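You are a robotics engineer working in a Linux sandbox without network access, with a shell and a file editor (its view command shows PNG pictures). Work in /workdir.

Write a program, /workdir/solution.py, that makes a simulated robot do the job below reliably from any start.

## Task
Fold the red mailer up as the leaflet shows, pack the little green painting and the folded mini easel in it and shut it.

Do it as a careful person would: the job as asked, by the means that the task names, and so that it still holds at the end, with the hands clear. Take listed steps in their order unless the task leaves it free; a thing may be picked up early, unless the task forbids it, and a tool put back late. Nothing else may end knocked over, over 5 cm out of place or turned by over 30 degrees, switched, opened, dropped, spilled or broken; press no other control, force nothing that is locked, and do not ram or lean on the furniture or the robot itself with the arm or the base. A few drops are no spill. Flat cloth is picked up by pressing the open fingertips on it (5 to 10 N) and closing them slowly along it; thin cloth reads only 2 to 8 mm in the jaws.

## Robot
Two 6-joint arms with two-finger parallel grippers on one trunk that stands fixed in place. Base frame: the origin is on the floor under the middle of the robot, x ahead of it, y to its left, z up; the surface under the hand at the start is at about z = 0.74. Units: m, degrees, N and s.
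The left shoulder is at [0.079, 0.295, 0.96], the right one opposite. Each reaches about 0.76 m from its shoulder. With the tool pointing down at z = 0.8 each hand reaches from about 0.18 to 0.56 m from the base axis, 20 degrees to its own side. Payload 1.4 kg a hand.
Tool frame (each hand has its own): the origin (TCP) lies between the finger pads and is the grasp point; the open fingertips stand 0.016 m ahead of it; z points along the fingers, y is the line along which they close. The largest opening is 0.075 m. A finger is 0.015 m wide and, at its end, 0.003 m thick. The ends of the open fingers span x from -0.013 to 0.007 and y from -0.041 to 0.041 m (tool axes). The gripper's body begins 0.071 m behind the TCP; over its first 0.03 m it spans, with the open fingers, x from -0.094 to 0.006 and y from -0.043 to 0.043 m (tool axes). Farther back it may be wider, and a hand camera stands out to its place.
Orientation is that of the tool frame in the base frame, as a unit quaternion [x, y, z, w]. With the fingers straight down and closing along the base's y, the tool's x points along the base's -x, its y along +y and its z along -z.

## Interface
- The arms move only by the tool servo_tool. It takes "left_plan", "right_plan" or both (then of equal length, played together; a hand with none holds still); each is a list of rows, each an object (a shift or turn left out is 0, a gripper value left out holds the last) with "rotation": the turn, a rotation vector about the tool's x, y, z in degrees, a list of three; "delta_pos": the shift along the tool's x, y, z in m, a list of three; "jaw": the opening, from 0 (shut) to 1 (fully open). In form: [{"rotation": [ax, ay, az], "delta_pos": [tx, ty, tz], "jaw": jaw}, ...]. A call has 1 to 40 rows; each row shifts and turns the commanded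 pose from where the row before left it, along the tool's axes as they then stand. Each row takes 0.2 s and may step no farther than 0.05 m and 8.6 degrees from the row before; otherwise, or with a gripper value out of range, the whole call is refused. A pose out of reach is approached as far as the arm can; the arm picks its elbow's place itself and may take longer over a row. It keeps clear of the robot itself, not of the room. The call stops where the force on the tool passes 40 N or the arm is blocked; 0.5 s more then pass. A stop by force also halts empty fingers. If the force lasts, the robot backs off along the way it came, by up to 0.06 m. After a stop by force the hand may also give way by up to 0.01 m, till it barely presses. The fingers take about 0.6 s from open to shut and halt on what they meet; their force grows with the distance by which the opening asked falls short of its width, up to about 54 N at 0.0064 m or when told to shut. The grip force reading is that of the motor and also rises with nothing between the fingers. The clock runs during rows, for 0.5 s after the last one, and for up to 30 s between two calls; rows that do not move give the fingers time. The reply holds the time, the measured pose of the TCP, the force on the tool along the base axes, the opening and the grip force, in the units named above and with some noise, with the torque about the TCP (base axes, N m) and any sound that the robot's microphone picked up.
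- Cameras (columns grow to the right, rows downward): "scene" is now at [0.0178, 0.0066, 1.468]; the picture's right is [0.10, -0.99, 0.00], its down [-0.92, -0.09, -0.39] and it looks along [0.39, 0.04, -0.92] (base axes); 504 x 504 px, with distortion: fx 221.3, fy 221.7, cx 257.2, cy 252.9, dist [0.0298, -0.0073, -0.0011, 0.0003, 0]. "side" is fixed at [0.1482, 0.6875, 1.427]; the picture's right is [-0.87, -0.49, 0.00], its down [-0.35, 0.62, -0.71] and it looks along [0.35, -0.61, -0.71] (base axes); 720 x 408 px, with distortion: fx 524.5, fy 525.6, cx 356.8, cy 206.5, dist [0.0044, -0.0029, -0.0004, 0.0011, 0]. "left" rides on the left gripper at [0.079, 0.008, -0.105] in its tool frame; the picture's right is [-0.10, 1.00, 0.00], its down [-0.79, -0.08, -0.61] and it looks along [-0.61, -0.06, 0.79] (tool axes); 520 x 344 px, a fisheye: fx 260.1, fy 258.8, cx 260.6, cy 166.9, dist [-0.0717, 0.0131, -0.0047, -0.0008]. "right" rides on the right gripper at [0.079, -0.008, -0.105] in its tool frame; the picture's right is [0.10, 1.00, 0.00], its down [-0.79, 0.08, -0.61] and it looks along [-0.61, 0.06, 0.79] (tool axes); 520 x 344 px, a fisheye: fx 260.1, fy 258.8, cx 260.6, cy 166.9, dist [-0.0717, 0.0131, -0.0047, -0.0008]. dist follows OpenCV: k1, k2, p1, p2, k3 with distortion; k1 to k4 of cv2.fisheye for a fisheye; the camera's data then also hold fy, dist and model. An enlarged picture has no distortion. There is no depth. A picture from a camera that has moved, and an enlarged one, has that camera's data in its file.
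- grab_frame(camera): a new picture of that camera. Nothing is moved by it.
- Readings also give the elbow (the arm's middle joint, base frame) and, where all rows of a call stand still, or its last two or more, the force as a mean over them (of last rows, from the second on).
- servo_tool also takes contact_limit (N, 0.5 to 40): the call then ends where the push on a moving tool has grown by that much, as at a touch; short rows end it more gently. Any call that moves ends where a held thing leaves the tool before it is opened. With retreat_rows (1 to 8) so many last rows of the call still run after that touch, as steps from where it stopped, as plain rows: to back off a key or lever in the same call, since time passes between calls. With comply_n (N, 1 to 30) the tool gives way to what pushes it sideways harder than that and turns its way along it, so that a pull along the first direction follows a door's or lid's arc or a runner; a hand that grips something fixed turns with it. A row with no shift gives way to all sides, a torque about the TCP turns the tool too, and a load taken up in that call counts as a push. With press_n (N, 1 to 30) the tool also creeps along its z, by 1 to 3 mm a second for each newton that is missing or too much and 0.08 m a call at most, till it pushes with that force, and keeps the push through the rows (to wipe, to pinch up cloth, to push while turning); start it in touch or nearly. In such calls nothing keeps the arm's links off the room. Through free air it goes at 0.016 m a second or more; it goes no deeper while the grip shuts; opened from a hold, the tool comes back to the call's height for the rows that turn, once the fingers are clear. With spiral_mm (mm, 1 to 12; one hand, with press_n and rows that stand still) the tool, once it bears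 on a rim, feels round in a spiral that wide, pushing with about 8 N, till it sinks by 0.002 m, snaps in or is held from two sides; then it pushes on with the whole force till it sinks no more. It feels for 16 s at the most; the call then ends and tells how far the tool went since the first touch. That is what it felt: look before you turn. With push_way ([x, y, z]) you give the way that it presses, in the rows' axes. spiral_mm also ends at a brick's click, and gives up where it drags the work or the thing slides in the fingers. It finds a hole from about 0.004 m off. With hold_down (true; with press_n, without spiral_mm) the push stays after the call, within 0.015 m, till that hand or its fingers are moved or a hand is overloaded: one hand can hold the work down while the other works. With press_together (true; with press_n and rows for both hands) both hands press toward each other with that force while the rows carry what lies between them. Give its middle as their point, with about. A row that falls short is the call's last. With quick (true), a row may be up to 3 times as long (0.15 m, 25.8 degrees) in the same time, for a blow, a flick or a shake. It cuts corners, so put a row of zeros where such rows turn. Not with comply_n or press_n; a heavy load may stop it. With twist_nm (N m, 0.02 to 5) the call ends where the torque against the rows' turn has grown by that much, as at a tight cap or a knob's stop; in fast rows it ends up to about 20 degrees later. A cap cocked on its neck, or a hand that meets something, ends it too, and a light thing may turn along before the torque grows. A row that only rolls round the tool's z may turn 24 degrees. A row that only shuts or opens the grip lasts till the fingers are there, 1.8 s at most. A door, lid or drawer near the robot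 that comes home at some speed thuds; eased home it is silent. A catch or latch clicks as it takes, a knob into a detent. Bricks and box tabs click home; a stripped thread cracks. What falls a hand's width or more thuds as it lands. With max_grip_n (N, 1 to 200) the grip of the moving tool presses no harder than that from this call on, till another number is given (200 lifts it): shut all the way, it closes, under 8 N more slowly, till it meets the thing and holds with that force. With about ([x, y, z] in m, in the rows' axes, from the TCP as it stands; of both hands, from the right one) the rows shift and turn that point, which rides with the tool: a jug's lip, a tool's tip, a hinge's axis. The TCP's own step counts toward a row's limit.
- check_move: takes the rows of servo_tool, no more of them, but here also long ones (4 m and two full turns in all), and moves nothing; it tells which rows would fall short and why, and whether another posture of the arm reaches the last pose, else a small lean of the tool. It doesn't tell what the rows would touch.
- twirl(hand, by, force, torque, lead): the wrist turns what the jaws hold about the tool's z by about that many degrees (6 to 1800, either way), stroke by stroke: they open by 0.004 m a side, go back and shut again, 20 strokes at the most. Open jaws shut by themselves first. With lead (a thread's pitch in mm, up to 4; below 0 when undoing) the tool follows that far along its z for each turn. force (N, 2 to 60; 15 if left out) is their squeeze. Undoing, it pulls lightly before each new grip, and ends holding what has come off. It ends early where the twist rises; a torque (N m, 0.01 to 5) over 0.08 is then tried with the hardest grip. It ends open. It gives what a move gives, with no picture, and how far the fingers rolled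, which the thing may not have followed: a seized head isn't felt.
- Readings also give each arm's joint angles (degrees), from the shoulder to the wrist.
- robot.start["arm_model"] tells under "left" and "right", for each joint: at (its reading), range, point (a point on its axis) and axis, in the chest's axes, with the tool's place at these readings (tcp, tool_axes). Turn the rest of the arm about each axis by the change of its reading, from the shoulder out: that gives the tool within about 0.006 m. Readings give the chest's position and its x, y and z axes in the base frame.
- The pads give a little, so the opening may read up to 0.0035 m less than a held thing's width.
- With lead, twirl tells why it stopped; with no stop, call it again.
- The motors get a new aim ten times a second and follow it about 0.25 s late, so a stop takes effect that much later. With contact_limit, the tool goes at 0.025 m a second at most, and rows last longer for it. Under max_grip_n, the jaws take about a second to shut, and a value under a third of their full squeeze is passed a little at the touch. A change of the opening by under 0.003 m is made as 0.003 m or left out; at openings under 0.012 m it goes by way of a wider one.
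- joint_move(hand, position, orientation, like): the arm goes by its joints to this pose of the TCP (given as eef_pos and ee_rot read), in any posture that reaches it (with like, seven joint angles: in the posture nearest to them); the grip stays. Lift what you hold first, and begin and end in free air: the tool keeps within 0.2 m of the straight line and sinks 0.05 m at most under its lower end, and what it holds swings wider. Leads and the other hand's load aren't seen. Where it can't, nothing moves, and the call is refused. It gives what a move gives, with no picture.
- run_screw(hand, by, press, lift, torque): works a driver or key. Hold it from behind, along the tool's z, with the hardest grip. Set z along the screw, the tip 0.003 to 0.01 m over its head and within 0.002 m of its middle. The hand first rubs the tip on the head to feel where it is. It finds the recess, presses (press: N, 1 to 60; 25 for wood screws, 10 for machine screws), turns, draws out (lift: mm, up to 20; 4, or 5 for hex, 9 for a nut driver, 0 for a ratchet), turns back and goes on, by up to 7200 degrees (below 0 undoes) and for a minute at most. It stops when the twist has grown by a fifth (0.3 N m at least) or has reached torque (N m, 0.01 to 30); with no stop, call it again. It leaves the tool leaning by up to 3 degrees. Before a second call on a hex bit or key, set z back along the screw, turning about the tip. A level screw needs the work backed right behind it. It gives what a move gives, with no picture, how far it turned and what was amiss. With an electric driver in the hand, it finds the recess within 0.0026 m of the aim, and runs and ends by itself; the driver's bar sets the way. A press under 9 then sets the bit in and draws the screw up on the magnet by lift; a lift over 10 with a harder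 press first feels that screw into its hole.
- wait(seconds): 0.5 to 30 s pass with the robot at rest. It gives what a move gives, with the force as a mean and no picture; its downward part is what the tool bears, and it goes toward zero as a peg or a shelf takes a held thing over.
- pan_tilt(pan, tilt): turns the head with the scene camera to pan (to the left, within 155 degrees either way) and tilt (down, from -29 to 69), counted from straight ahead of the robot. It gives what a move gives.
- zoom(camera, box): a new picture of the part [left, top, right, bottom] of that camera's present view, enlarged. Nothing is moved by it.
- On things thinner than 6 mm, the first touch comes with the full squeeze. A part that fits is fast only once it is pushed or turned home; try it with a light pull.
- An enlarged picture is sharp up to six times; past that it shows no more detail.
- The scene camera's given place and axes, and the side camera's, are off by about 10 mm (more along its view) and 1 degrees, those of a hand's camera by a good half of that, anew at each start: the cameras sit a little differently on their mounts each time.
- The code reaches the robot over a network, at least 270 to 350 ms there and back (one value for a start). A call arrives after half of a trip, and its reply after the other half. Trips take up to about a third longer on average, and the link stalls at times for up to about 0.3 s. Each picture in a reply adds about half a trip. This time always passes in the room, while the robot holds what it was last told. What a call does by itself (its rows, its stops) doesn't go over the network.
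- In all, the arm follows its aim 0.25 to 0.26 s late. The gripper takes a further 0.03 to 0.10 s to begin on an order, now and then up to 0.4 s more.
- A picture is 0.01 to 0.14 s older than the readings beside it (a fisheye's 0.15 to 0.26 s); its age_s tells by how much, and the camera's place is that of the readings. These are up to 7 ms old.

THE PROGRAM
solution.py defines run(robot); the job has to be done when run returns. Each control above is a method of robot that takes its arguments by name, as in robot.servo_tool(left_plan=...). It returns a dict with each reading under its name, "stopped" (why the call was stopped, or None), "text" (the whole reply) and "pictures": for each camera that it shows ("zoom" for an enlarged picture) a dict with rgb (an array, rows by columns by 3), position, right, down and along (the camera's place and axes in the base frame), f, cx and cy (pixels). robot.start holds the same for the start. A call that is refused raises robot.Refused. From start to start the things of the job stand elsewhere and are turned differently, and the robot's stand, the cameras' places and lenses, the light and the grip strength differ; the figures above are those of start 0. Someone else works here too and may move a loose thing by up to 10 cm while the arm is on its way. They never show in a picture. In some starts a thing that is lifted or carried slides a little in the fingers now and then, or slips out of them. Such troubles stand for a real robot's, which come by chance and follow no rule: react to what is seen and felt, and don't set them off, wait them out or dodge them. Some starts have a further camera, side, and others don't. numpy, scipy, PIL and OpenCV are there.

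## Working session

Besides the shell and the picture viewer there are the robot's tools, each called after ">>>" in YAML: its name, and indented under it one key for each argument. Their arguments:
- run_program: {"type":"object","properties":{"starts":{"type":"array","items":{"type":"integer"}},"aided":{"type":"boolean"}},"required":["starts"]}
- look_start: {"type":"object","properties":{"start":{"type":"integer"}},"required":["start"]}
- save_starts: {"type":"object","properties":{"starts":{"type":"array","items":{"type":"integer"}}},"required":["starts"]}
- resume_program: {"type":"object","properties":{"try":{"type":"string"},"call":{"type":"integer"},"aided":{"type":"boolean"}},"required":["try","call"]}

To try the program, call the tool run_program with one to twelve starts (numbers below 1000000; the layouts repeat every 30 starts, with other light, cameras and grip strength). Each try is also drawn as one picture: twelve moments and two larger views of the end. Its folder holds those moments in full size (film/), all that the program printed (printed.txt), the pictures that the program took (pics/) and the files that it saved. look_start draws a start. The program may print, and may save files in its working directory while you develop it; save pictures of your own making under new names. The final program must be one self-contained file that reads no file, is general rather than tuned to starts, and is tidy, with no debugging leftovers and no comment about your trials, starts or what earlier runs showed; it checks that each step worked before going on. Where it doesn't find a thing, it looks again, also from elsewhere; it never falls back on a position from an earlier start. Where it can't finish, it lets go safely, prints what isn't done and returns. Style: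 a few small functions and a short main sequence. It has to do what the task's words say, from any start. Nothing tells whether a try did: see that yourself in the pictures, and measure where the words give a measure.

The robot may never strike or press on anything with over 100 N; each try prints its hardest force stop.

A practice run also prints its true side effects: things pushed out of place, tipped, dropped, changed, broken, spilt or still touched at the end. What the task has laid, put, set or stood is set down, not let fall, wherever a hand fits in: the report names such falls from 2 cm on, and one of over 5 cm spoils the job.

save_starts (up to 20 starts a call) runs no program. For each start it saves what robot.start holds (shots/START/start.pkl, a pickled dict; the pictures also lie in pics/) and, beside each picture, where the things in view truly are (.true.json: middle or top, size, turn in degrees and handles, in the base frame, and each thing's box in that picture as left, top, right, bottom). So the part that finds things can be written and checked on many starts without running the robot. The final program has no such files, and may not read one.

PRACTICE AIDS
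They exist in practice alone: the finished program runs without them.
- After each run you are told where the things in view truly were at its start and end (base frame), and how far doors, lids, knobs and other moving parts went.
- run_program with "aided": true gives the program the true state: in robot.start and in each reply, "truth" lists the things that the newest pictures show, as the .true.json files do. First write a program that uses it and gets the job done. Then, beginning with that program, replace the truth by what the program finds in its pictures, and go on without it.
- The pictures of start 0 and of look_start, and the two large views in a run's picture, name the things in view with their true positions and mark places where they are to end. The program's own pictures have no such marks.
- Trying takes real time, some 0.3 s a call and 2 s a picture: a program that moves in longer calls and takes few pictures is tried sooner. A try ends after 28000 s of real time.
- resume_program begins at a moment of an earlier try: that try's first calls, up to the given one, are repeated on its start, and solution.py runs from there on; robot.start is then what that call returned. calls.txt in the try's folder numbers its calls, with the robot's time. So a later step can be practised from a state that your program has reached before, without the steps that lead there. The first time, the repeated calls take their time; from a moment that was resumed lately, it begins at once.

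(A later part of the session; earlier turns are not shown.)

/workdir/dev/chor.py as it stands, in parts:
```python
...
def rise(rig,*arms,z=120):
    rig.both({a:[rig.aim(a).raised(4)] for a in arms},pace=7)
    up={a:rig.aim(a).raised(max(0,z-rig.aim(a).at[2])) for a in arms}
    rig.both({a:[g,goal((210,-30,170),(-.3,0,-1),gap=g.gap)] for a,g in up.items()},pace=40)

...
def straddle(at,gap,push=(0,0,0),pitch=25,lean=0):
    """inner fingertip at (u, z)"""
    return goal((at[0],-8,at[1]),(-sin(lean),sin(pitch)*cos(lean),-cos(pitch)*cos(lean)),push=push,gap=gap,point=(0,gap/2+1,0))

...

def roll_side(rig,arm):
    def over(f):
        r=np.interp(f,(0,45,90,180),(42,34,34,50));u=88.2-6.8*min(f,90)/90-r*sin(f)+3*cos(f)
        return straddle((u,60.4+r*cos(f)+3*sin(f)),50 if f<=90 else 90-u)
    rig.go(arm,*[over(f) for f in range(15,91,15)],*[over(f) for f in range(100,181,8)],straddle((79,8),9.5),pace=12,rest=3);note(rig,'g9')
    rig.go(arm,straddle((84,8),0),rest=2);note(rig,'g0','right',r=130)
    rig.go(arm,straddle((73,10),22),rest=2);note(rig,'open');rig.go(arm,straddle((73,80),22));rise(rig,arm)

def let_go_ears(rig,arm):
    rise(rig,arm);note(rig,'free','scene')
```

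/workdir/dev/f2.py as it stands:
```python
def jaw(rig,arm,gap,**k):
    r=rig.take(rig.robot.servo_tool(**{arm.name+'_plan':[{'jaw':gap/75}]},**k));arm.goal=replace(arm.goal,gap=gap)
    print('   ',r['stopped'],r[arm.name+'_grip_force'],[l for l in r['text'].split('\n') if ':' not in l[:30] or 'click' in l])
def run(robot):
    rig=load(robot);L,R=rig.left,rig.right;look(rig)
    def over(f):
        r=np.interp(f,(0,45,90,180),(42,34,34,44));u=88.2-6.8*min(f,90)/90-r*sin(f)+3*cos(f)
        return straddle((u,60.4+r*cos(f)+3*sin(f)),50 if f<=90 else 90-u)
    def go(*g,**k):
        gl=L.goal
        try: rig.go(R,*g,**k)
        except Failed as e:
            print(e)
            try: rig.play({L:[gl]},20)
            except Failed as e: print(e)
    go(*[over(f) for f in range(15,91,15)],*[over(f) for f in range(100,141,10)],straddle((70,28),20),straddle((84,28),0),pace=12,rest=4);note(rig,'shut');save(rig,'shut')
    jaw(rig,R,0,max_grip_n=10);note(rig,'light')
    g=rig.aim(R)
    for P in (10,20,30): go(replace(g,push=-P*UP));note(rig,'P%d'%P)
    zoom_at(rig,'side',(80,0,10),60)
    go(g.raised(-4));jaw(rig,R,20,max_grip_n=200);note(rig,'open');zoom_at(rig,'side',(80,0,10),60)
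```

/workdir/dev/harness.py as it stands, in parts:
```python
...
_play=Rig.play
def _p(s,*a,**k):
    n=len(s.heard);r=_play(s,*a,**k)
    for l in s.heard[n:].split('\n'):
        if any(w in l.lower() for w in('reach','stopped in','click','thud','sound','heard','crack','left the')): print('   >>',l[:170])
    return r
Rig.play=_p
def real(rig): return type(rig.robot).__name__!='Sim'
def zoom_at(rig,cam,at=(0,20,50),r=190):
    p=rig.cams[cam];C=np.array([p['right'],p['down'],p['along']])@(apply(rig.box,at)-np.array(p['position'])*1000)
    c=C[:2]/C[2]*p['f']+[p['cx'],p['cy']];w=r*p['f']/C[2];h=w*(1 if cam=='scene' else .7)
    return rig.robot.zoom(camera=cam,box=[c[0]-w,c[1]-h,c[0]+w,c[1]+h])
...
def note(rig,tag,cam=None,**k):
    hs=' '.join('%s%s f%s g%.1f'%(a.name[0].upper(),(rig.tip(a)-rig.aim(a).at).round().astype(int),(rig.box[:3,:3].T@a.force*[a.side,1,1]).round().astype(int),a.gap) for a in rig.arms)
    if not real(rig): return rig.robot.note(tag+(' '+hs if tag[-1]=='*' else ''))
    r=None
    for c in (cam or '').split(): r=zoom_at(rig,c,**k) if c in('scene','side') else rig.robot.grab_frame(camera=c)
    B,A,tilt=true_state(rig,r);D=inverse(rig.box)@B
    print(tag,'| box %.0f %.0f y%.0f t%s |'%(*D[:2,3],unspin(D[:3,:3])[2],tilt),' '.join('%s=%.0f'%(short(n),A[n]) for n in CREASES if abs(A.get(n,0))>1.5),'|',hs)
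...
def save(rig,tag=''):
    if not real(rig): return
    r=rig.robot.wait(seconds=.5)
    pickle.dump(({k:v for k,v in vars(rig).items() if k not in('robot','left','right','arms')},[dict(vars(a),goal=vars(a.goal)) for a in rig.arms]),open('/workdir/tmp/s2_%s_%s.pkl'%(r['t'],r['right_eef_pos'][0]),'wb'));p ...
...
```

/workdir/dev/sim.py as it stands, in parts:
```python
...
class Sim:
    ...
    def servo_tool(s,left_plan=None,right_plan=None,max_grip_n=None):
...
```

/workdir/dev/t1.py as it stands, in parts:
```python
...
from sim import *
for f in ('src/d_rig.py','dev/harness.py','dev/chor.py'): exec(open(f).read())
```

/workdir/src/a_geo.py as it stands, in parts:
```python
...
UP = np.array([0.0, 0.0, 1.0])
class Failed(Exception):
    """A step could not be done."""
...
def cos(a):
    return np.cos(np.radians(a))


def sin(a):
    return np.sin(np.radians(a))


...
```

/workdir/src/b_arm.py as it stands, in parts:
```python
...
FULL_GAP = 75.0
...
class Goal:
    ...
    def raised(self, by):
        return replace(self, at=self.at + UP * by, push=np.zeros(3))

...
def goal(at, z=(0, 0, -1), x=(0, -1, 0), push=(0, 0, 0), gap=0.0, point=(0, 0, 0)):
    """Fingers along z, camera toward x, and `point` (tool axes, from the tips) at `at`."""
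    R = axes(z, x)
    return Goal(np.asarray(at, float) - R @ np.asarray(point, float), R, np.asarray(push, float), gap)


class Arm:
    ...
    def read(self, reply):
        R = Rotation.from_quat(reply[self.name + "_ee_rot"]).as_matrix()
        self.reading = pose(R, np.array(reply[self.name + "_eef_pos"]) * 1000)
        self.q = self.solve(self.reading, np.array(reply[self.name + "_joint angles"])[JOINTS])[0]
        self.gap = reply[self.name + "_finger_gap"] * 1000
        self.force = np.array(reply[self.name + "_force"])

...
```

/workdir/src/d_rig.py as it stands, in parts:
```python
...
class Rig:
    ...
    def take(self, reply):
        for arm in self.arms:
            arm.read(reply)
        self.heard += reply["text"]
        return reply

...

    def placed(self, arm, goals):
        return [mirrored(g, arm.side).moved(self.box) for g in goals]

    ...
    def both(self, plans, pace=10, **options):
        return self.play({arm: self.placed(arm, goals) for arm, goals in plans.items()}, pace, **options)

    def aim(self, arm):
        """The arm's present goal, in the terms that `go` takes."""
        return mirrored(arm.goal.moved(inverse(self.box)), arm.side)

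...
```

>>> resume_program:
  try: "038_start14"
  call: 172
  aided: true

```text
start 14: the program ran to its end; ended at 407 s after 17 calls; force stops 0; side effects: mailer right inner is still touched; mailer left front ear is still touched; mailer left dust is still touched; mailer left back ear is still touched; picture: runs/043_start14/film.png
truly, at the start (base frame, m): red mailer middle [0.397, 0.016, 0.741], turned -98.0 degrees; little green painting middle [0.405, -0.271, 0.748], turned 179.0 degrees; red mailer inside top [0.401, 0.016, 0.743], turned -98.0 degrees; folded mini easel middle [0.51, -0.235, 0.749], turned -61.0 degrees; drain hopper middle [0.335, 0.54, 0.765], turned -90.0 degrees; red mailer right inner wall middle [0.37, -0.165, 0.741], turned to 0.0 degrees (shut 90.0, open 0.0); catch beaker middle [0.335, 0.315, 0.775], turned -90.0 degrees; red mailer right wall top middle [0.375, -0.133, 0.741], turned to 0.0 degrees (shut 90.0, open 0.0); thumb nut middle [0.431, 0.315, 0.757], turned -90.0 degrees; red mailer right outer wall middle [0.38, -0.1, 0.741], turned to -0.0 degrees (shut 90.0, open 0.0); thumb nut middle [0.483, 0.315, 0.757], turned -90.0 degrees; spacer tube middle [0.529, 0.315, 0.787], turned -90.0 degrees; red mailer right back ear middle [0.465, -0.104, 0.741], turned to 0.0 degrees (shut 90.0, open 0.0); red mailer right front ear middle [0.297, -0.08, 0.741], turned to -0.0 degrees (shut 90.0, open 0.0); peg board middle [0.505, 0.315, 0.753], turned -90.0 degrees; spacer tube middle [0.579, 0.315, 0.787], turned -90.0 degrees
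truly, at the end (base frame, m): red mailer middle [0.398, 0.016, 0.741], turned -97.0 degrees; little green painting middle [0.405, -0.271, 0.748], turned 179.0 degrees; red mailer inside top [0.402, 0.015, 0.743], turned -97.0 degrees; folded mini easel middle [0.51, -0.235, 0.749], turned -61.0 degrees; red mailer right inner wall middle [0.389, -0.059, 0.774], turned to 93.1 degrees (shut 90.0, open 0.0); red mailer right outer wall middle [0.388, -0.072, 0.771], turned to 88.9 degrees (shut 90.0, open 0.0); red mailer right front ear middle [0.356, -0.065, 0.77], turned to 89.5 degrees (shut 90.0, open 0.0); red mailer right wall top middle [0.388, -0.069, 0.802], turned to 74.1 degrees (shut 90.0, open 0.0); red mailer left back ear middle [0.439, 0.096, 0.769], turned to 90.8 degrees (shut 90.0, open 0.0); red mailer right back ear middle [0.419, -0.072, 0.769], turned to 89.5 degrees (shut 90.0, open 0.0); red mailer left front ear middle [0.376, 0.102, 0.77], turned to 95.7 degrees (shut 90.0, open 0.0); red mailer left outer wall middle [0.412, 0.133, 0.742], turned to 0.6 degrees (shut 90.0, open 0.0); red mailer left lid wing middle [0.468, 0.107, 0.856], turned to -1.6 degrees (shut 90.0, open 0.0); red mailer front wall middle [0.341, 0.023, 0.771], turned to 88.6 degrees (shut 90.0, open 0.0); red mailer back wall middle [0.454, 0.009, 0.771], turned to 90.6 degrees (shut 90.0, open 0.0); red mailer left wall top middle [0.416, 0.166, 0.742], turned to 2.7 degrees (shut 90.0, open 0.0)
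truly, parts that move: red mailer right inner wall turns from 90 (shut) to 0 (open) degrees: 0 at the start, 0 to 99.4 on the way, 93.1 at the end; red mailer right wall top turns from 90 (shut) to 0 (open) degrees: 0 at the start, 0 to 74.8 on the way, 74.1 at the end; red mailer right outer wall turns from 90 (shut) to 0 (open) degrees: -0 at the start, -0 to 90.5 on the way, 88.9 at the end; red mailer right back ear turns from 90 (shut) to 0 (open) degrees: 0 at the start, 0 to 93.7 on the way, 89.5 at the end; red mailer right front ear turns from 90 (shut) to 0 (open) degrees: -0 at the start, -0 to 94.7 on the way, 89.5 at the end; red mailer left back ear turns from 90 (shut) to 0 (open) degrees: 91.2 at the start, 90.8 to 91.2 on the way, 90.8 at the end; red mailer left front ear turns from 90 (shut) to 0 (open) degrees: 96 at the start, 95.7 to 96.1 on the way, 95.7 at the end; red mailer left outer wall turns from 90 (shut) to 0 (open) degrees: 0.6 at the start, 0.6 to 0.6 on the way, 0.6 at the end
shut | box 0 0 y0 t0 | front=89 back=91 rfe=93 rbe=94 ro=90 rt=74 ri=96 lfe=96 lbe=91 lw=-2 lt=3 | R[-2  3  6] f[ 4 -3 14] g13.5 L[ 3  2 -6] f[-1  2 17] g62.1
SAVED shut 389.4
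    None 12.0 ["right joints allow a turn about the tool's z of: [70.0, -170.0]"]
light | box 0 0 y0 t0 | front=89 back=91 rfe=93 rbe=93 ro=90 rt=73 ri=98 lfe=96 lbe=91 lw=-2 lt=3 | R[-2  3  6] f[ 2 -3 11] g13.2 L[ 3  2 -6] f[-1  1 18] g62.1
P10 | box 0 0 y0 t0 | front=89 back=91 rfe=93 rbe=93 ro=90 rt=73 ri=98 lfe=96 lbe=91 lw=-2 lt=3 | R[-2  2  5] f[ 1 -3 21] g13.2 L[ 3  2 -6] f[-2  4 17] g62.1
P20 | box 0 0 y0 t0 | front=89 back=91 rfe=92 rbe=93 ro=90 rt=72 ri=99 lfe=96 lbe=91 lw=-2 lt=3 | R[-1  2  0] f[ 1 -2 20] g13.8 L[ 3  2 -6] f[-1  1 20] g62.1
P30 | box 0 0 y0 t0 | front=89 back=91 rfe=92 rbe=93 ro=90 rt=72 ri=99 lfe=96 lbe=91 lw=-2 lt=3 | R[ 1 -1 -4] f[-1  0 22] g14.1 L[ 3  2 -6] f[-2  1 18] g62.1
    None 0.3 ["right joints allow a turn about the tool's z of: [70.0, -170.0]"]
open | box 0 0 y0 t0 | front=89 back=91 rfe=90 rbe=90 ro=89 rt=74 ri=93 lfe=96 lbe=91 lw=-2 lt=3 | R[-3  2  0] f[-2  0  1] g20.0 L[ 3  1 -6] f[ 1  0 18] g62.1
```

```bash
cd /workdir; python3 - <<'E'
s=open('dev/harness.py').read()
s=s.replace('''    n=len(s.heard);r=_play(s,*a,**k)
    for l in s.heard[n:].split('\\n'):
        if any(w in l.lower() for w in('reach','stopped in','click','thud','sound','heard','crack','left the')): print('   >>',l[:170])
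    return r''','''    n=len(s.heard)
    try: return _play(s,*a,**k)
    finally:
        for l in s.heard[n:].split('\\n'):
            if any(w in l.lower() for w in('reach','stopped in','click','thud','sound','heard','crack','left the')): print('   >>',l[:170])''')
open('dev/harness.py','w').write(s)
s=open('dev/f2.py').read()
a=s.index("    go(*[over(f)")
s=s[:a].replace("(42,34,34,44)","(42,38,40,56)")+'''    go(*[over(f) for f in range(15,91,15)],*[over(f) for f in range(100,151,10)],straddle((66,12),24),straddle((74,12),16),straddle((84,12),0),pace=12,rest=4);note(rig,'shut');save(rig,'shut')
    jaw(rig,R,0,max_grip_n=6);note(rig,'light')
    g=rig.aim(R)
    for P in (10,20): go(replace(g,push=-P*UP));note(rig,'P%d'%P)
    go(g.raised(-2));jaw(rig,R,20,max_grip_n=200);note(rig,'open');go(rig.aim(R).raised(70));note(rig,'out');zoom_at(rig,'side',(80,0,10),60);save(rig,'out')
'''
open('dev/f2.py','w').write(s)
E
./mk2 dev/f2.py
```

```text
(no output)
```

>>> resume_program:
  try: "038_start14"
  call: 172
  aided: true

```text
start 14: the program ran to its end; ended at 407 s after 17 calls; force stops 0; side effects: mailer left front ear is still touched; mailer left dust is still touched; mailer left back ear is still touched; picture: runs/044_start14/film.png
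truly, at the start (base frame, m): red mailer middle [0.397, 0.016, 0.741], turned -98.0 degrees; little green painting middle [0.405, -0.271, 0.748], turned 179.0 degrees; red mailer inside top [0.401, 0.016, 0.743], turned -98.0 degrees; folded mini easel middle [0.51, -0.235, 0.749], turned -61.0 degrees; drain hopper middle [0.335, 0.54, 0.765], turned -90.0 degrees; red mailer right inner wall middle [0.37, -0.165, 0.741], turned to 0.0 degrees (shut 90.0, open 0.0); catch beaker middle [0.335, 0.315, 0.775], turned -90.0 degrees; red mailer right wall top middle [0.375, -0.133, 0.741], turned to 0.0 degrees (shut 90.0, open 0.0); thumb nut middle [0.431, 0.315, 0.757], turned -90.0 degrees; red mailer right outer wall middle [0.38, -0.1, 0.741], turned to -0.0 degrees (shut 90.0, open 0.0); thumb nut middle [0.483, 0.315, 0.757], turned -90.0 degrees; spacer tube middle [0.529, 0.315, 0.787], turned -90.0 degrees; red mailer right back ear middle [0.465, -0.104, 0.741], turned to 0.0 degrees (shut 90.0, open 0.0); red mailer right front ear middle [0.297, -0.08, 0.741], turned to -0.0 degrees (shut 90.0, open 0.0); peg board middle [0.505, 0.315, 0.753], turned -90.0 degrees; spacer tube middle [0.579, 0.315, 0.787], turned -90.0 degrees
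truly, at the end (base frame, m): red mailer middle [0.398, 0.016, 0.741], turned -97.0 degrees; little green painting middle [0.405, -0.271, 0.748], turned 179.0 degrees; red mailer inside top [0.402, 0.016, 0.743], turned -97.0 degrees; folded mini easel middle [0.51, -0.235, 0.749], turned -61.0 degrees; red mailer right wall top middle [0.388, -0.068, 0.801], turned to 81.3 degrees (shut 90.0, open 0.0); red mailer left back ear middle [0.439, 0.096, 0.769], turned to 91.3 degrees (shut 90.0, open 0.0); red mailer left front ear middle [0.376, 0.102, 0.77], turned to 96.2 degrees (shut 90.0, open 0.0); red mailer right inner wall middle [0.389, -0.065, 0.773], turned to 97.9 degrees (shut 90.0, open 0.0); red mailer right outer wall middle [0.388, -0.072, 0.771], turned to 89.6 degrees (shut 90.0, open 0.0); red mailer right front ear middle [0.356, -0.065, 0.77], turned to 89.5 degrees (shut 90.0, open 0.0); red mailer left outer wall middle [0.412, 0.133, 0.742], turned to 0.6 degrees (shut 90.0, open 0.0); red mailer right lid wing middle [0.444, -0.089, 0.856], turned to 0.1 degrees (shut 90.0, open 0.0); red mailer right back ear middle [0.419, -0.072, 0.769], turned to 89.5 degrees (shut 90.0, open 0.0); red mailer left lid wing middle [0.468, 0.107, 0.856], turned to -1.6 degrees (shut 90.0, open 0.0); red mailer back wall middle [0.454, 0.01, 0.771], turned to 90.6 degrees (shut 90.0, open 0.0); red mailer left wall top middle [0.416, 0.166, 0.742], turned to 2.7 degrees (shut 90.0, open 0.0)
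truly, parts that move: red mailer right inner wall turns from 90 (shut) to 0 (open) degrees: 0 at the start, 0 to 107.2 on the way, 97.9 at the end; red mailer right wall top turns from 90 (shut) to 0 (open) degrees: 0 at the start, 0 to 81.7 on the way, 81.3 at the end; red mailer right outer wall turns from 90 (shut) to 0 (open) degrees: -0 at the start, -0 to 90.1 on the way, 89.6 at the end; red mailer right back ear turns from 90 (shut) to 0 (open) degrees: 0 at the start, 0 to 89.6 on the way, 89.5 at the end; red mailer right front ear turns from 90 (shut) to 0 (open) degrees: -0 at the start, -0 to 94.7 on the way, 89.5 at the end; red mailer left back ear turns from 90 (shut) to 0 (open) degrees: 91.2 at the start, 91.1 to 91.5 on the way, 91.3 at the end; red mailer left front ear turns from 90 (shut) to 0 (open) degrees: 96 at the start, 96 to 96.3 on the way, 96.2 at the end; red mailer left outer wall turns from 90 (shut) to 0 (open) degrees: 0.6 at the start, 0.6 to 0.6 on the way, 0.6 at the end
shut | box 0 0 y0 t0 | front=89 back=91 rfe=90 rbe=90 ro=90 rt=73 ri=107 lfe=96 lbe=92 lw=-2 lt=3 | R[0 2 7] f[ 2 -2 18] g8.5 L[ 3  2 -6] f[-1  2 18] g62.1
SAVED shut 389.6
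    None 5.1 ["right joints allow a turn about the tool's z of: [70.0, -170.0]", 'heard: click, click']
light | box -0 1 y0 t0 | front=89 back=91 rfe=90 rbe=90 ro=90 rt=81 ri=99 lfe=96 lbe=92 lw=-2 lt=3 | R[0 3 5] f[ 2 -2  9] g9.5 L[ 4  2 -6] f[ 0  1 18] g62.1
P10 | box -0 1 y0 t0 | front=89 back=91 rfe=90 rbe=90 ro=90 rt=81 ri=99 lfe=96 lbe=92 lw=-2 lt=3 | R[0 2 1] f[ 0 -1  9] g9.5 L[ 4  2 -6] f[ 0  2 19] g62.1
P20 | box 0 0 y0 t0 | front=89 back=91 rfe=90 rbe=90 ro=90 rt=82 ri=99 lfe=96 lbe=91 lw=-2 lt=3 | R[ 0 -1 -4] f[0 1 9] g9.5 L[ 4  2 -6] f[-1  0 19] g62.1
    None 0.2 ["right joints allow a turn about the tool's z of: [70.0, -170.0]"]
open | box 0 0 y0 t0 | front=89 back=91 rfe=90 rbe=90 ro=90 rt=81 ri=98 lfe=96 lbe=91 lw=-2 lt=3 | R[ 0  0 -1] f[ 2 -1  1] g20.4 L[ 4  2 -6] f[ 0  2 18] g62.0
out | box 0 0 y0 t0 | back=91 rfe=90 rbe=90 ro=90 rt=81 ri=98 lfe=96 lbe=91 lw=-2 lt=3 | R[-1  1  0] f[ 0  1 -1] g20.4 L[ 4  2 -6] f[ 0  0 18] g62.0
SAVED out 407.1
```

```bash
cd /workdir; python3 - <<'E'
s=open('src/d_rig.py').read()
s=s.replace('''    def placed(self, arm, goals):''','''    def grip(self, arm, gap, force=200):
        """Move the jaws alone, and return the opening that they come to."""
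        self.take(self.robot.servo_tool(**{arm.name + "_plan": [{"jaw": gap / FULL_GAP}]}, max_grip_n=force))
        arm.goal = replace(arm.goal, gap=gap)
        return arm.gap

    def placed(self, arm, goals):''')
open('src/d_rig.py','w').write(s)
s=open('dev/chor.py').read()
a=s.index("def roll_side");b=s.index("def let_go_ears")
s=s[:a]+'''def roll_side(rig,arm):
    def over(f):
        r=np.interp(f,(0,45,90,150),(42,38,40,51));u=88.2-6.8*min(f,90)/90-r*sin(f)+3*cos(f)
        return straddle((u,60.4+r*cos(f)+3*sin(f)),50 if f<=90 else 90-u)
    rig.heard=''
    rig.go(arm,*[over(f) for f in (*range(15,91,15),*range(100,151,10))],straddle((64,9),26),straddle((74,11),16),straddle((84,13),0),pace=12,rest=4,max_grip_n=200);note(rig,'shut')
    print('gap',rig.grip(arm,0,6),'clicks',rig.heard.count('click'));note(rig,'light')

def hold_side(rig,arm):
    rig.grip(arm,0);rig.go(arm,replace(rig.aim(arm),push=-8*UP));note(rig,'held')

def let_go_side(rig,*arms):
    for arm in arms: rig.grip(arm,20)
    rig.both({a:[rig.aim(a).raised(70)] for a in arms},15);rise(rig,*arms);note(rig,'out')

'''+s[b:]
open('dev/chor.py','w').write(s)
E
./st "(roll_side,R),(hold_side,R),(let_go_ears,L),(raise_side,L),(roll_side,L),(let_go_side,L,R),(park,L,R),(note,'end','scene side')"
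```

```text
(no output)
```

>>> resume_program:
  try: "038_start14"
  call: 172
  aided: true

```text
start 14: the program ran to its end; ended at 439 s after 35 calls; force stops 1, the hardest at 48 N; side effects: mailer front is still touched; mailer right side is still touched; mailer right inner is still touched; picture: runs/045_start14/film.png
truly, at the start (base frame, m): red mailer middle [0.397, 0.016, 0.741], turned -98.0 degrees; little green painting middle [0.405, -0.271, 0.748], turned 179.0 degrees; red mailer inside top [0.401, 0.016, 0.743], turned -98.0 degrees; folded mini easel middle [0.51, -0.235, 0.749], turned -61.0 degrees; drain hopper middle [0.335, 0.54, 0.765], turned -90.0 degrees; red mailer right inner wall middle [0.37, -0.165, 0.741], turned to 0.0 degrees (shut 90.0, open 0.0); catch beaker middle [0.335, 0.315, 0.775], turned -90.0 degrees; red mailer right wall top middle [0.375, -0.133, 0.741], turned to 0.0 degrees (shut 90.0, open 0.0); thumb nut middle [0.431, 0.315, 0.757], turned -90.0 degrees; red mailer right outer wall middle [0.38, -0.1, 0.741], turned to -0.0 degrees (shut 90.0, open 0.0); thumb nut middle [0.483, 0.315, 0.757], turned -90.0 degrees; spacer tube middle [0.529, 0.315, 0.787], turned -90.0 degrees; red mailer right back ear middle [0.465, -0.104, 0.741], turned to 0.0 degrees (shut 90.0, open 0.0); red mailer right front ear middle [0.297, -0.08, 0.741], turned to -0.0 degrees (shut 90.0, open 0.0); peg board middle [0.505, 0.315, 0.753], turned -90.0 degrees; spacer tube middle [0.579, 0.315, 0.787], turned -90.0 degrees
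truly, at the end (base frame, m): red mailer middle [0.381, -0.011, 0.89], turned -89.0 degrees; little green painting middle [0.405, -0.271, 0.748], turned 179.0 degrees; red mailer inside top [0.385, -0.011, 0.889], turned -89.0 degrees; folded mini easel middle [0.51, -0.235, 0.749], turned -61.0 degrees; red mailer right front ear middle [0.37, -0.101, 0.925], turned to 89.3 degrees (shut 90.0, open 0.0); red mailer right outer wall middle [0.399, -0.102, 0.904], turned to 89.0 degrees (shut 90.0, open 0.0); red mailer right inner wall middle [0.401, -0.089, 0.908], turned to 96.3 degrees (shut 90.0, open 0.0); red mailer left outer wall middle [0.396, 0.074, 0.926], turned to 89.8 degrees (shut 90.0, open 0.0); red mailer left wall top middle [0.413, 0.068, 0.951], turned to 71.0 degrees (shut 90.0, open 0.0); red mailer right wall top middle [0.416, -0.102, 0.929], turned to 71.1 degrees (shut 90.0, open 0.0); red mailer left inner wall middle [0.397, 0.067, 0.927], turned to 107.9 degrees (shut 90.0, open 0.0); red mailer left back ear middle [0.426, 0.073, 0.907], turned to 89.8 degrees (shut 90.0, open 0.0); red mailer left front ear middle [0.367, 0.068, 0.946], turned to 89.8 degrees (shut 90.0, open 0.0); red mailer right back ear middle [0.429, -0.095, 0.886], turned to 89.3 degrees (shut 90.0, open 0.0); red mailer front wall middle [0.347, -0.019, 0.947], turned to 82.4 degrees (shut 90.0, open 0.0); red mailer left lid wing middle [0.503, 0.082, 0.957], turned to -1.3 degrees (shut 90.0, open 0.0)
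truly, parts that move: red mailer right inner wall turns from 90 (shut) to 0 (open) degrees: 0 at the start, 0 to 108.2 on the way, 96.3 at the end; red mailer right wall top turns from 90 (shut) to 0 (open) degrees: 0 at the start, 0 to 72.9 on the way, 71.1 at the end; red mailer right outer wall turns from 90 (shut) to 0 (open) degrees: -0 at the start, -0 to 90 on the way, 89 at the end; red mailer right back ear turns from 90 (shut) to 0 (open) degrees: 0 at the start, 0 to 89.6 on the way, 89.3 at the end; red mailer right front ear turns from 90 (shut) to 0 (open) degrees: -0 at the start, -0 to 94.7 on the way, 89.3 at the end; red mailer left back ear turns from 90 (shut) to 0 (open) degrees: 91.2 at the start, 83.9 to 91.3 on the way, 89.8 at the end; red mailer left front ear turns from 90 (shut) to 0 (open) degrees: 96 at the start, 89.5 to 96.1 on the way, 89.8 at the end; red mailer left outer wall turns from 90 (shut) to 0 (open) degrees: 0.6 at the start, 0.2 to 90 on the way, 89.8 at the end
shut | box 0 0 y0 t0 | front=89 back=91 rfe=90 rbe=90 ro=90 rt=72 ri=108 lfe=96 lbe=91 lw=-2 lt=3 | R[0 2 5] f[ 0  1 12] g8.4 L[ 3  2 -6] f[-1  2 18] g62.1
gap 9.2 clicks 0
light | box 0 0 y0 t0 | front=89 back=91 rfe=90 rbe=90 ro=90 rt=72 ri=108 lfe=96 lbe=91 lw=-2 lt=3 | R[0 2 5] f[ 3 -3  8] g9.2 L[ 3  2 -6] f[-1  1 18] g62.1
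SAVED roll_side 392.5
held | box 0 0 y0 t0 | front=89 back=91 rfe=90 rbe=90 ro=90 rt=72 ri=108 lfe=96 lbe=91 lw=-2 lt=3 | R[0 1 3] f[ 0  0 17] g8.4 L[ 3  2 -6] f[ 0  2 17] g62.1
SAVED hold_side 398.1
free | box 0 0 y0 t0 | front=83 back=83 rfe=90 rbe=90 ro=90 rt=72 ri=108 lfe=95 lbe=84 | R[0 2 3] f[ 1 -1 17] g8.4 L[-1  5  0] f[ 0 -3 -1] g62.3
SAVED let_go_ears 407.6
under | box -0 1 y0 t0 | front=83 back=83 rfe=90 rbe=90 ro=90 rt=72 ri=108 lt=7 li=15 | R[0 2 3] f[ 0 -2 16] g8.4 L[ 3 -1 -1] f[ 3  2 -2] g0.0
up | box 0 0 y1 t0 | front=83 rfe=90 rbe=90 ro=90 rt=72 ri=108 lfe=95 lbe=86 lo=74 lt=13 li=21 | R[0 2 3] f[ 2 -2 16] g8.4 L[ 1 -2 -2] f[0 1 0] g50.3
SAVED raise_side 419.9
shut | box -0 1 y-1 t0 | front=83 back=83 rfe=90 rbe=90 ro=90 rt=72 ri=108 lfe=90 lbe=90 lo=90 lt=72 li=108 | R[1 2 3] f[ 1 -2 15] g8.4 L[-1  3  3] f[-1 -1  7] g8.4
gap 9.1 clicks 0
light | box -0 1 y-1 t0 | front=83 back=83 rfe=90 rbe=90 ro=90 rt=72 ri=108 lfe=90 lbe=90 lo=90 lt=72 li=108 | R[1 2 3] f[ 1 -2 15] g8.4 L[-1  3  3] f[1 0 8] g9.1
SAVED roll_side 430.4
   >> stopped in row 7 (left hand): the force on the tool passed its limit at 48 N (the readings are from after the stop); the commanded pose is now the measured one
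FAILED stopped in row 7 (left hand): the force on the tool passed its limit at 48 N (the readings are from after the stop); the commanded pose is now the measured one
```

```bash
cd /workdir; ./sv; ./last 2 2 640
```

```text
/workdir/runs/045_start14
roll_side:178 hold_side:183 let_go_ears:188 raise_side:195 roll_side:201 
195 419.9 s wait
198 426.6 s wait
200 429.1 s wait
201 430.4 s wait
```

View /workdir/tmp/a.png

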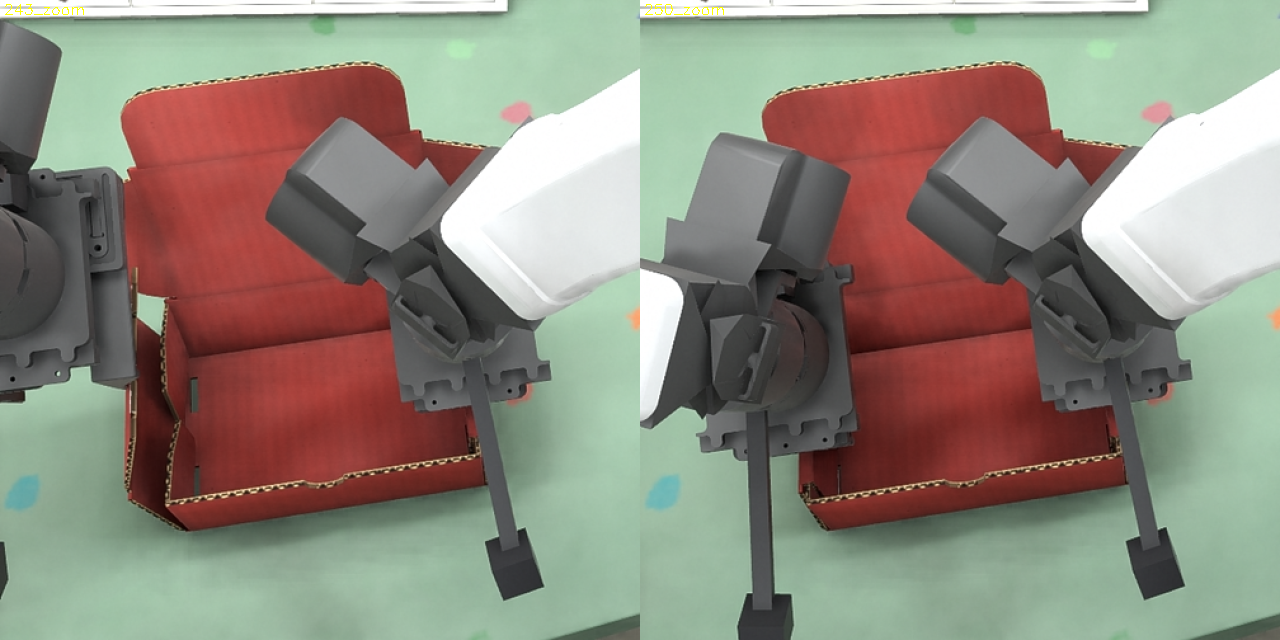

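```bash
cd /workdir; python3 - <<'E'
s=open('dev/chor.py').read()
s=s.replace('''    print('gap',rig.grip(arm,0,6),'clicks',rig.heard.count('click'));note(rig,'light')
''','''
def seat(rig,arm):
    rig.heard=''
    for force in (7,10,4,14):
        rig.go(arm,straddle((84,13),0,-12*UP));rig.grip(arm,0,force);note(rig,'light')
        rig.go(arm,straddle((84,7),0,-12*UP),pace=3);note(rig,'down');print('clicks',rig.heard.count('click'))
        if rig.heard.count('click')>1: return
        rig.go(arm,straddle((84,18),0));rig.grip(arm,0)
    raise Failed('no click')
''')
open('dev/chor.py','w').write(s)
E
./st "(seat,R),(seat,L),(let_go_side,L,R),(park,L,R),(note,'end','scene side')"
```

```text
(no output)
```

>>> resume_program:
  try: "045_start14"
  call: 201
  aided: true

```text
start 14: the program ran to its end; ended at 491 s after 43 calls; force stops 0; side effects: mailer is still touched; mailer right side is still touched; mailer right inner is still touched; mailer left side is still touched; mailer left inner is still touched; picture: runs/046_start14/film.png
truly, at the start (base frame, m): red mailer middle [0.397, 0.016, 0.741], turned -98.0 degrees; little green painting middle [0.405, -0.271, 0.748], turned 179.0 degrees; red mailer inside top [0.401, 0.016, 0.743], turned -98.0 degrees; folded mini easel middle [0.51, -0.235, 0.749], turned -61.0 degrees; drain hopper middle [0.335, 0.54, 0.765], turned -90.0 degrees; red mailer right inner wall middle [0.37, -0.165, 0.741], turned to 0.0 degrees (shut 90.0, open 0.0); catch beaker middle [0.335, 0.315, 0.775], turned -90.0 degrees; red mailer right wall top middle [0.375, -0.133, 0.741], turned to 0.0 degrees (shut 90.0, open 0.0); thumb nut middle [0.431, 0.315, 0.757], turned -90.0 degrees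; red mailer right outer wall middle [0.38, -0.1, 0.741], turned to -0.0 degrees (shut 90.0, open 0.0); thumb nut middle [0.483, 0.315, 0.757], turned -90.0 degrees; spacer tube middle [0.529, 0.315, 0.787], turned -90.0 degrees; red mailer right back ear middle [0.465, -0.104, 0.741], turned to 0.0 degrees (shut 90.0, open 0.0); red mailer right front ear middle [0.297, -0.08, 0.741], turned to -0.0 degrees (shut 90.0, open 0.0); peg board middle [0.505, 0.315, 0.753], turned -90.0 degrees; spacer tube middle [0.579, 0.315, 0.787], turned -90.0 degrees
truly, at the end (base frame, m): red mailer middle [0.395, 0.019, 0.746], turned -97.0 degrees; little green painting middle [0.405, -0.271, 0.748], turned 179.0 degrees; red mailer inside top [0.399, 0.018, 0.747], turned -97.0 degrees; folded mini easel middle [0.51, -0.235, 0.749], turned -61.0 degrees; red mailer right outer wall middle [0.385, -0.07, 0.771], turned to 90.4 degrees (shut 90.0, open 0.0); red mailer left outer wall middle [0.405, 0.105, 0.779], turned to 89.8 degrees (shut 90.0, open 0.0); red mailer right inner wall middle [0.386, -0.063, 0.773], turned to 99.8 degrees (shut 90.0, open 0.0); red mailer left inner wall middle [0.404, 0.099, 0.781], turned to 105.9 degrees (shut 90.0, open 0.0); red mailer left front ear middle [0.371, 0.106, 0.779], turned to 89.5 degrees (shut 90.0, open 0.0); red mailer right front ear middle [0.352, -0.063, 0.771], turned to 90.0 degrees (shut 90.0, open 0.0); red mailer right wall top middle [0.385, -0.068, 0.801], turned to 80.5 degrees (shut 90.0, open 0.0); red mailer left wall top middle [0.405, 0.101, 0.809], turned to 74.4 degrees (shut 90.0, open 0.0); red mailer right back ear middle [0.419, -0.071, 0.771], turned to 90.0 degrees (shut 90.0, open 0.0); red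 mailer left back ear middle [0.438, 0.098, 0.779], turned to 89.5 degrees (shut 90.0, open 0.0); red mailer front wall middle [0.337, 0.024, 0.775], turned to 86.1 degrees (shut 90.0, open 0.0); red mailer back wall middle [0.453, 0.011, 0.775], turned to 86.2 degrees (shut 90.0, open 0.0)
truly, parts that move: red mailer right inner wall turns from 90 (shut) to 0 (open) degrees: 0 at the start, 0 to 108.2 on the way, 99.8 at the end; red mailer right wall top turns from 90 (shut) to 0 (open) degrees: 0 at the start, 0 to 80.5 on the way, 80.5 at the end; red mailer right outer wall turns from 90 (shut) to 0 (open) degrees: -0 at the start, -0 to 90.4 on the way, 90.4 at the end; red mailer right back ear turns from 90 (shut) to 0 (open) degrees: 0 at the start, 0 to 90 on the way, 90 at the end; red mailer right front ear turns from 90 (shut) to 0 (open) degrees: -0 at the start, -0 to 94.7 on the way, 90 at the end; red mailer left back ear turns from 90 (shut) to 0 (open) degrees: 91.2 at the start, 83.9 to 91.3 on the way, 89.5 at the end; red mailer left front ear turns from 90 (shut) to 0 (open) degrees: 96 at the start, 89.5 to 96.1 on the way, 89.5 at the end; red mailer left outer wall turns from 90 (shut) to 0 (open) degrees: 0.6 at the start, 0.2 to 90.4 on the way, 89.8 at the end
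light | box 0 0 y0 t0 | front=83 back=83 rfe=90 rbe=90 ro=90 rt=76 ri=105 lfe=90 lbe=90 lo=90 lt=72 li=108 | R[1 2 2] f[ 1 -2 15] g9.3 L[-1  3  3] f[ 0 -1  8] g9.1
down | box 0 0 y0 t0 | front=83 back=83 rfe=90 rbe=90 ro=90 rt=78 ri=102 lfe=90 lbe=90 lo=90 lt=72 li=108 | R[ 2  2 -1] f[ 1 -2 15] g9.3 L[-1  3  3] f[0 0 6] g9.1
clicks 0
light | box 4 -2 y-1 t0 | front=83 back=83 rfe=90 rbe=90 ro=90 rt=80 ri=100 lfe=90 lbe=90 lo=90 lt=71 li=109 | R[ 4 -3 -6] f[0 3 5] g9.1 L[-4  3  3] f[ 0 -2  4] g9.2
   >> heard: click, click
down | box 4 -2 y-1 t0 | front=84 back=84 rfe=90 rbe=90 ro=90 rt=80 ri=100 lfe=90 lbe=90 lo=90 lt=71 li=109 | R[ 4 -4 -1] f[ 2 -1 19] g9.1 L[-4  3  3] f[ 0 -1  3] g9.2
clicks 2
SAVED seat 448.5
light | box 0 0 y0 t0 | front=86 back=86 rfe=90 rbe=90 ro=90 rt=80 ri=100 lfe=90 lbe=90 lo=90 lt=75 li=105 | R[ 4 -3 -2] f[ 2 -3 18] g9.1 L[ 0  1 -3] f[-1 -1  7] g9.3
down | box 0 0 y0 t0 | front=86 back=86 rfe=90 rbe=90 ro=90 rt=80 ri=100 lfe=90 lbe=90 lo=90 lt=76 li=105 | R[ 4 -3 -2] f[ 2 -2 18] g9.1 L[-1  0 -2] f[ 0  1 10] g9.6
clicks 0
light | box -4 -2 y2 t0 | front=86 back=86 rfe=90 rbe=90 ro=90 rt=80 ri=100 lfe=90 lbe=90 lo=90 lt=76 li=104 | R[ 1 -2 -2] f[ 2 -2 13] g9.2 L[ 1 -4 -7] f[0 2 0] g9.2
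down | box -4 -2 y2 t0 | front=86 back=86 rfe=90 rbe=90 ro=90 rt=80 ri=100 lfe=90 lbe=90 lo=90 lt=76 li=104 | R[ 1 -2 -2] f[ 1  0 13] g9.2 L[ 2 -5 -3] f[ 2 -4 12] g9.2
clicks 0
light | box -6 -2 y2 t0 | front=86 back=86 rfe=90 rbe=90 ro=90 rt=80 ri=100 lfe=90 lbe=90 lo=90 lt=76 li=105 | R[ 0 -2 -2] f[ 1 -1 12] g9.2 L[ 2 -5 -7] f[0 0 1] g9.3
down | box -6 -2 y2 t0 | front=86 back=86 rfe=90 rbe=90 ro=90 rt=80 ri=100 lfe=90 lbe=90 lo=90 lt=76 li=105 | R[ 0 -2 -2] f[ 0  0 10] g9.2 L[ 3 -5 -4] f[ 3 -3 17] g9.5
clicks 0
light | box -7 -2 y2 t0 | front=86 back=86 rfe=90 rbe=90 ro=90 rt=80 ri=100 lfe=90 lbe=90 lo=90 lt=76 li=104 | R[-1 -2 -3] f[-1 -1 10] g9.2 L[ 3 -5 -8] f[1 0 1] g9.0
down | box -7 -2 y2 t0 | front=86 back=86 rfe=90 rbe=90 ro=90 rt=80 ri=100 lfe=90 lbe=90 lo=90 lt=76 li=104 | R[-1 -2 -3] f[0 1 9] g9.2 L[ 3 -5 -4] f[ 1 -2 17] g9.0
clicks 0
FAILED no click
```

```bash
cd /workdir; ./sv; ./last 2 2 640
```

```text
/workdir/runs/046_start14
seat:215 
233 474.4 s wait
235 477.2 s wait
240 484.2 s wait
242 487.0 s wait
```

View /workdir/tmp/a.png

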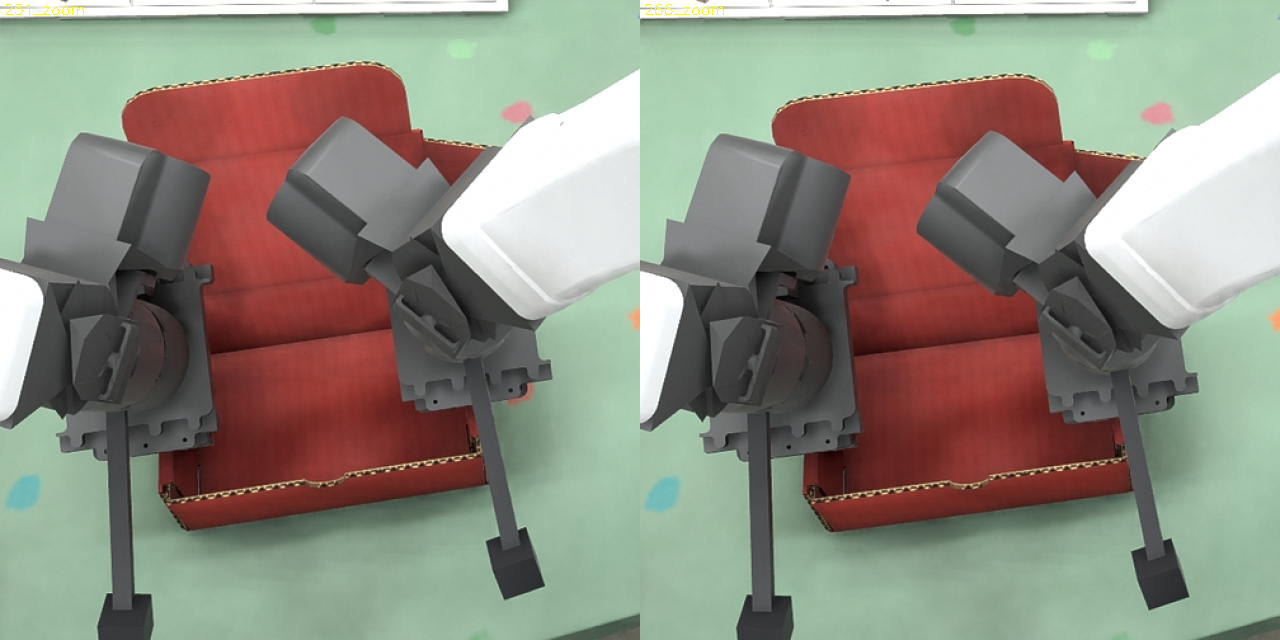

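```bash
cd /workdir; python3 - <<'E'
s=open('dev/chor.py').read()
a=s.index("def seat");b=s.index("def let_go_side")
s=s[:a]+'''def seat(rig,arm):
    def at(z,gap,push=0): return goal((85,-8,z),(0,sin(25),-cos(25)),gap=gap,push=-push*UP)
    rig.heard=''
    rig.go(arm,at(13,0,15));rig.grip(arm,0,7);rig.go(arm,at(8,0,14),pace=3);note(rig,'down')
    rig.go(arm,at(9,0));rig.grip(arm,24);note(rig,'open')
    rig.go(arm,at(75,24),at(75,4),pace=15,rest=1);note(rig,'above')
    rig.go(arm,at(65,4),at(64,4,25),pace=6,rest=2);note(rig,'pressed');rig.go(arm,at(65,4),at(80,4),pace=15);note(rig,'off');print('clicks',rig.heard.count('click'))

def hold_side(rig,arm):
    def at(z,gap,push=0): return goal((85,-8,z),(0,sin(25),-cos(25)),gap=gap,push=-push*UP)
    rig.go(arm,at(80,26),at(25,26),at(25,0),at(25,0,8),pace=12);note(rig,'held')

'''+s[b:]
open('dev/chor.py','w').write(s)
E
./st "(seat,R),(hold_side,R),(let_go_ears,L),(raise_side,L),(roll_side,L),(seat,L),(rise,L),(let_go_side,R),(park,L,R),(note,'end','scene side')"
```

```text
(no output)
```

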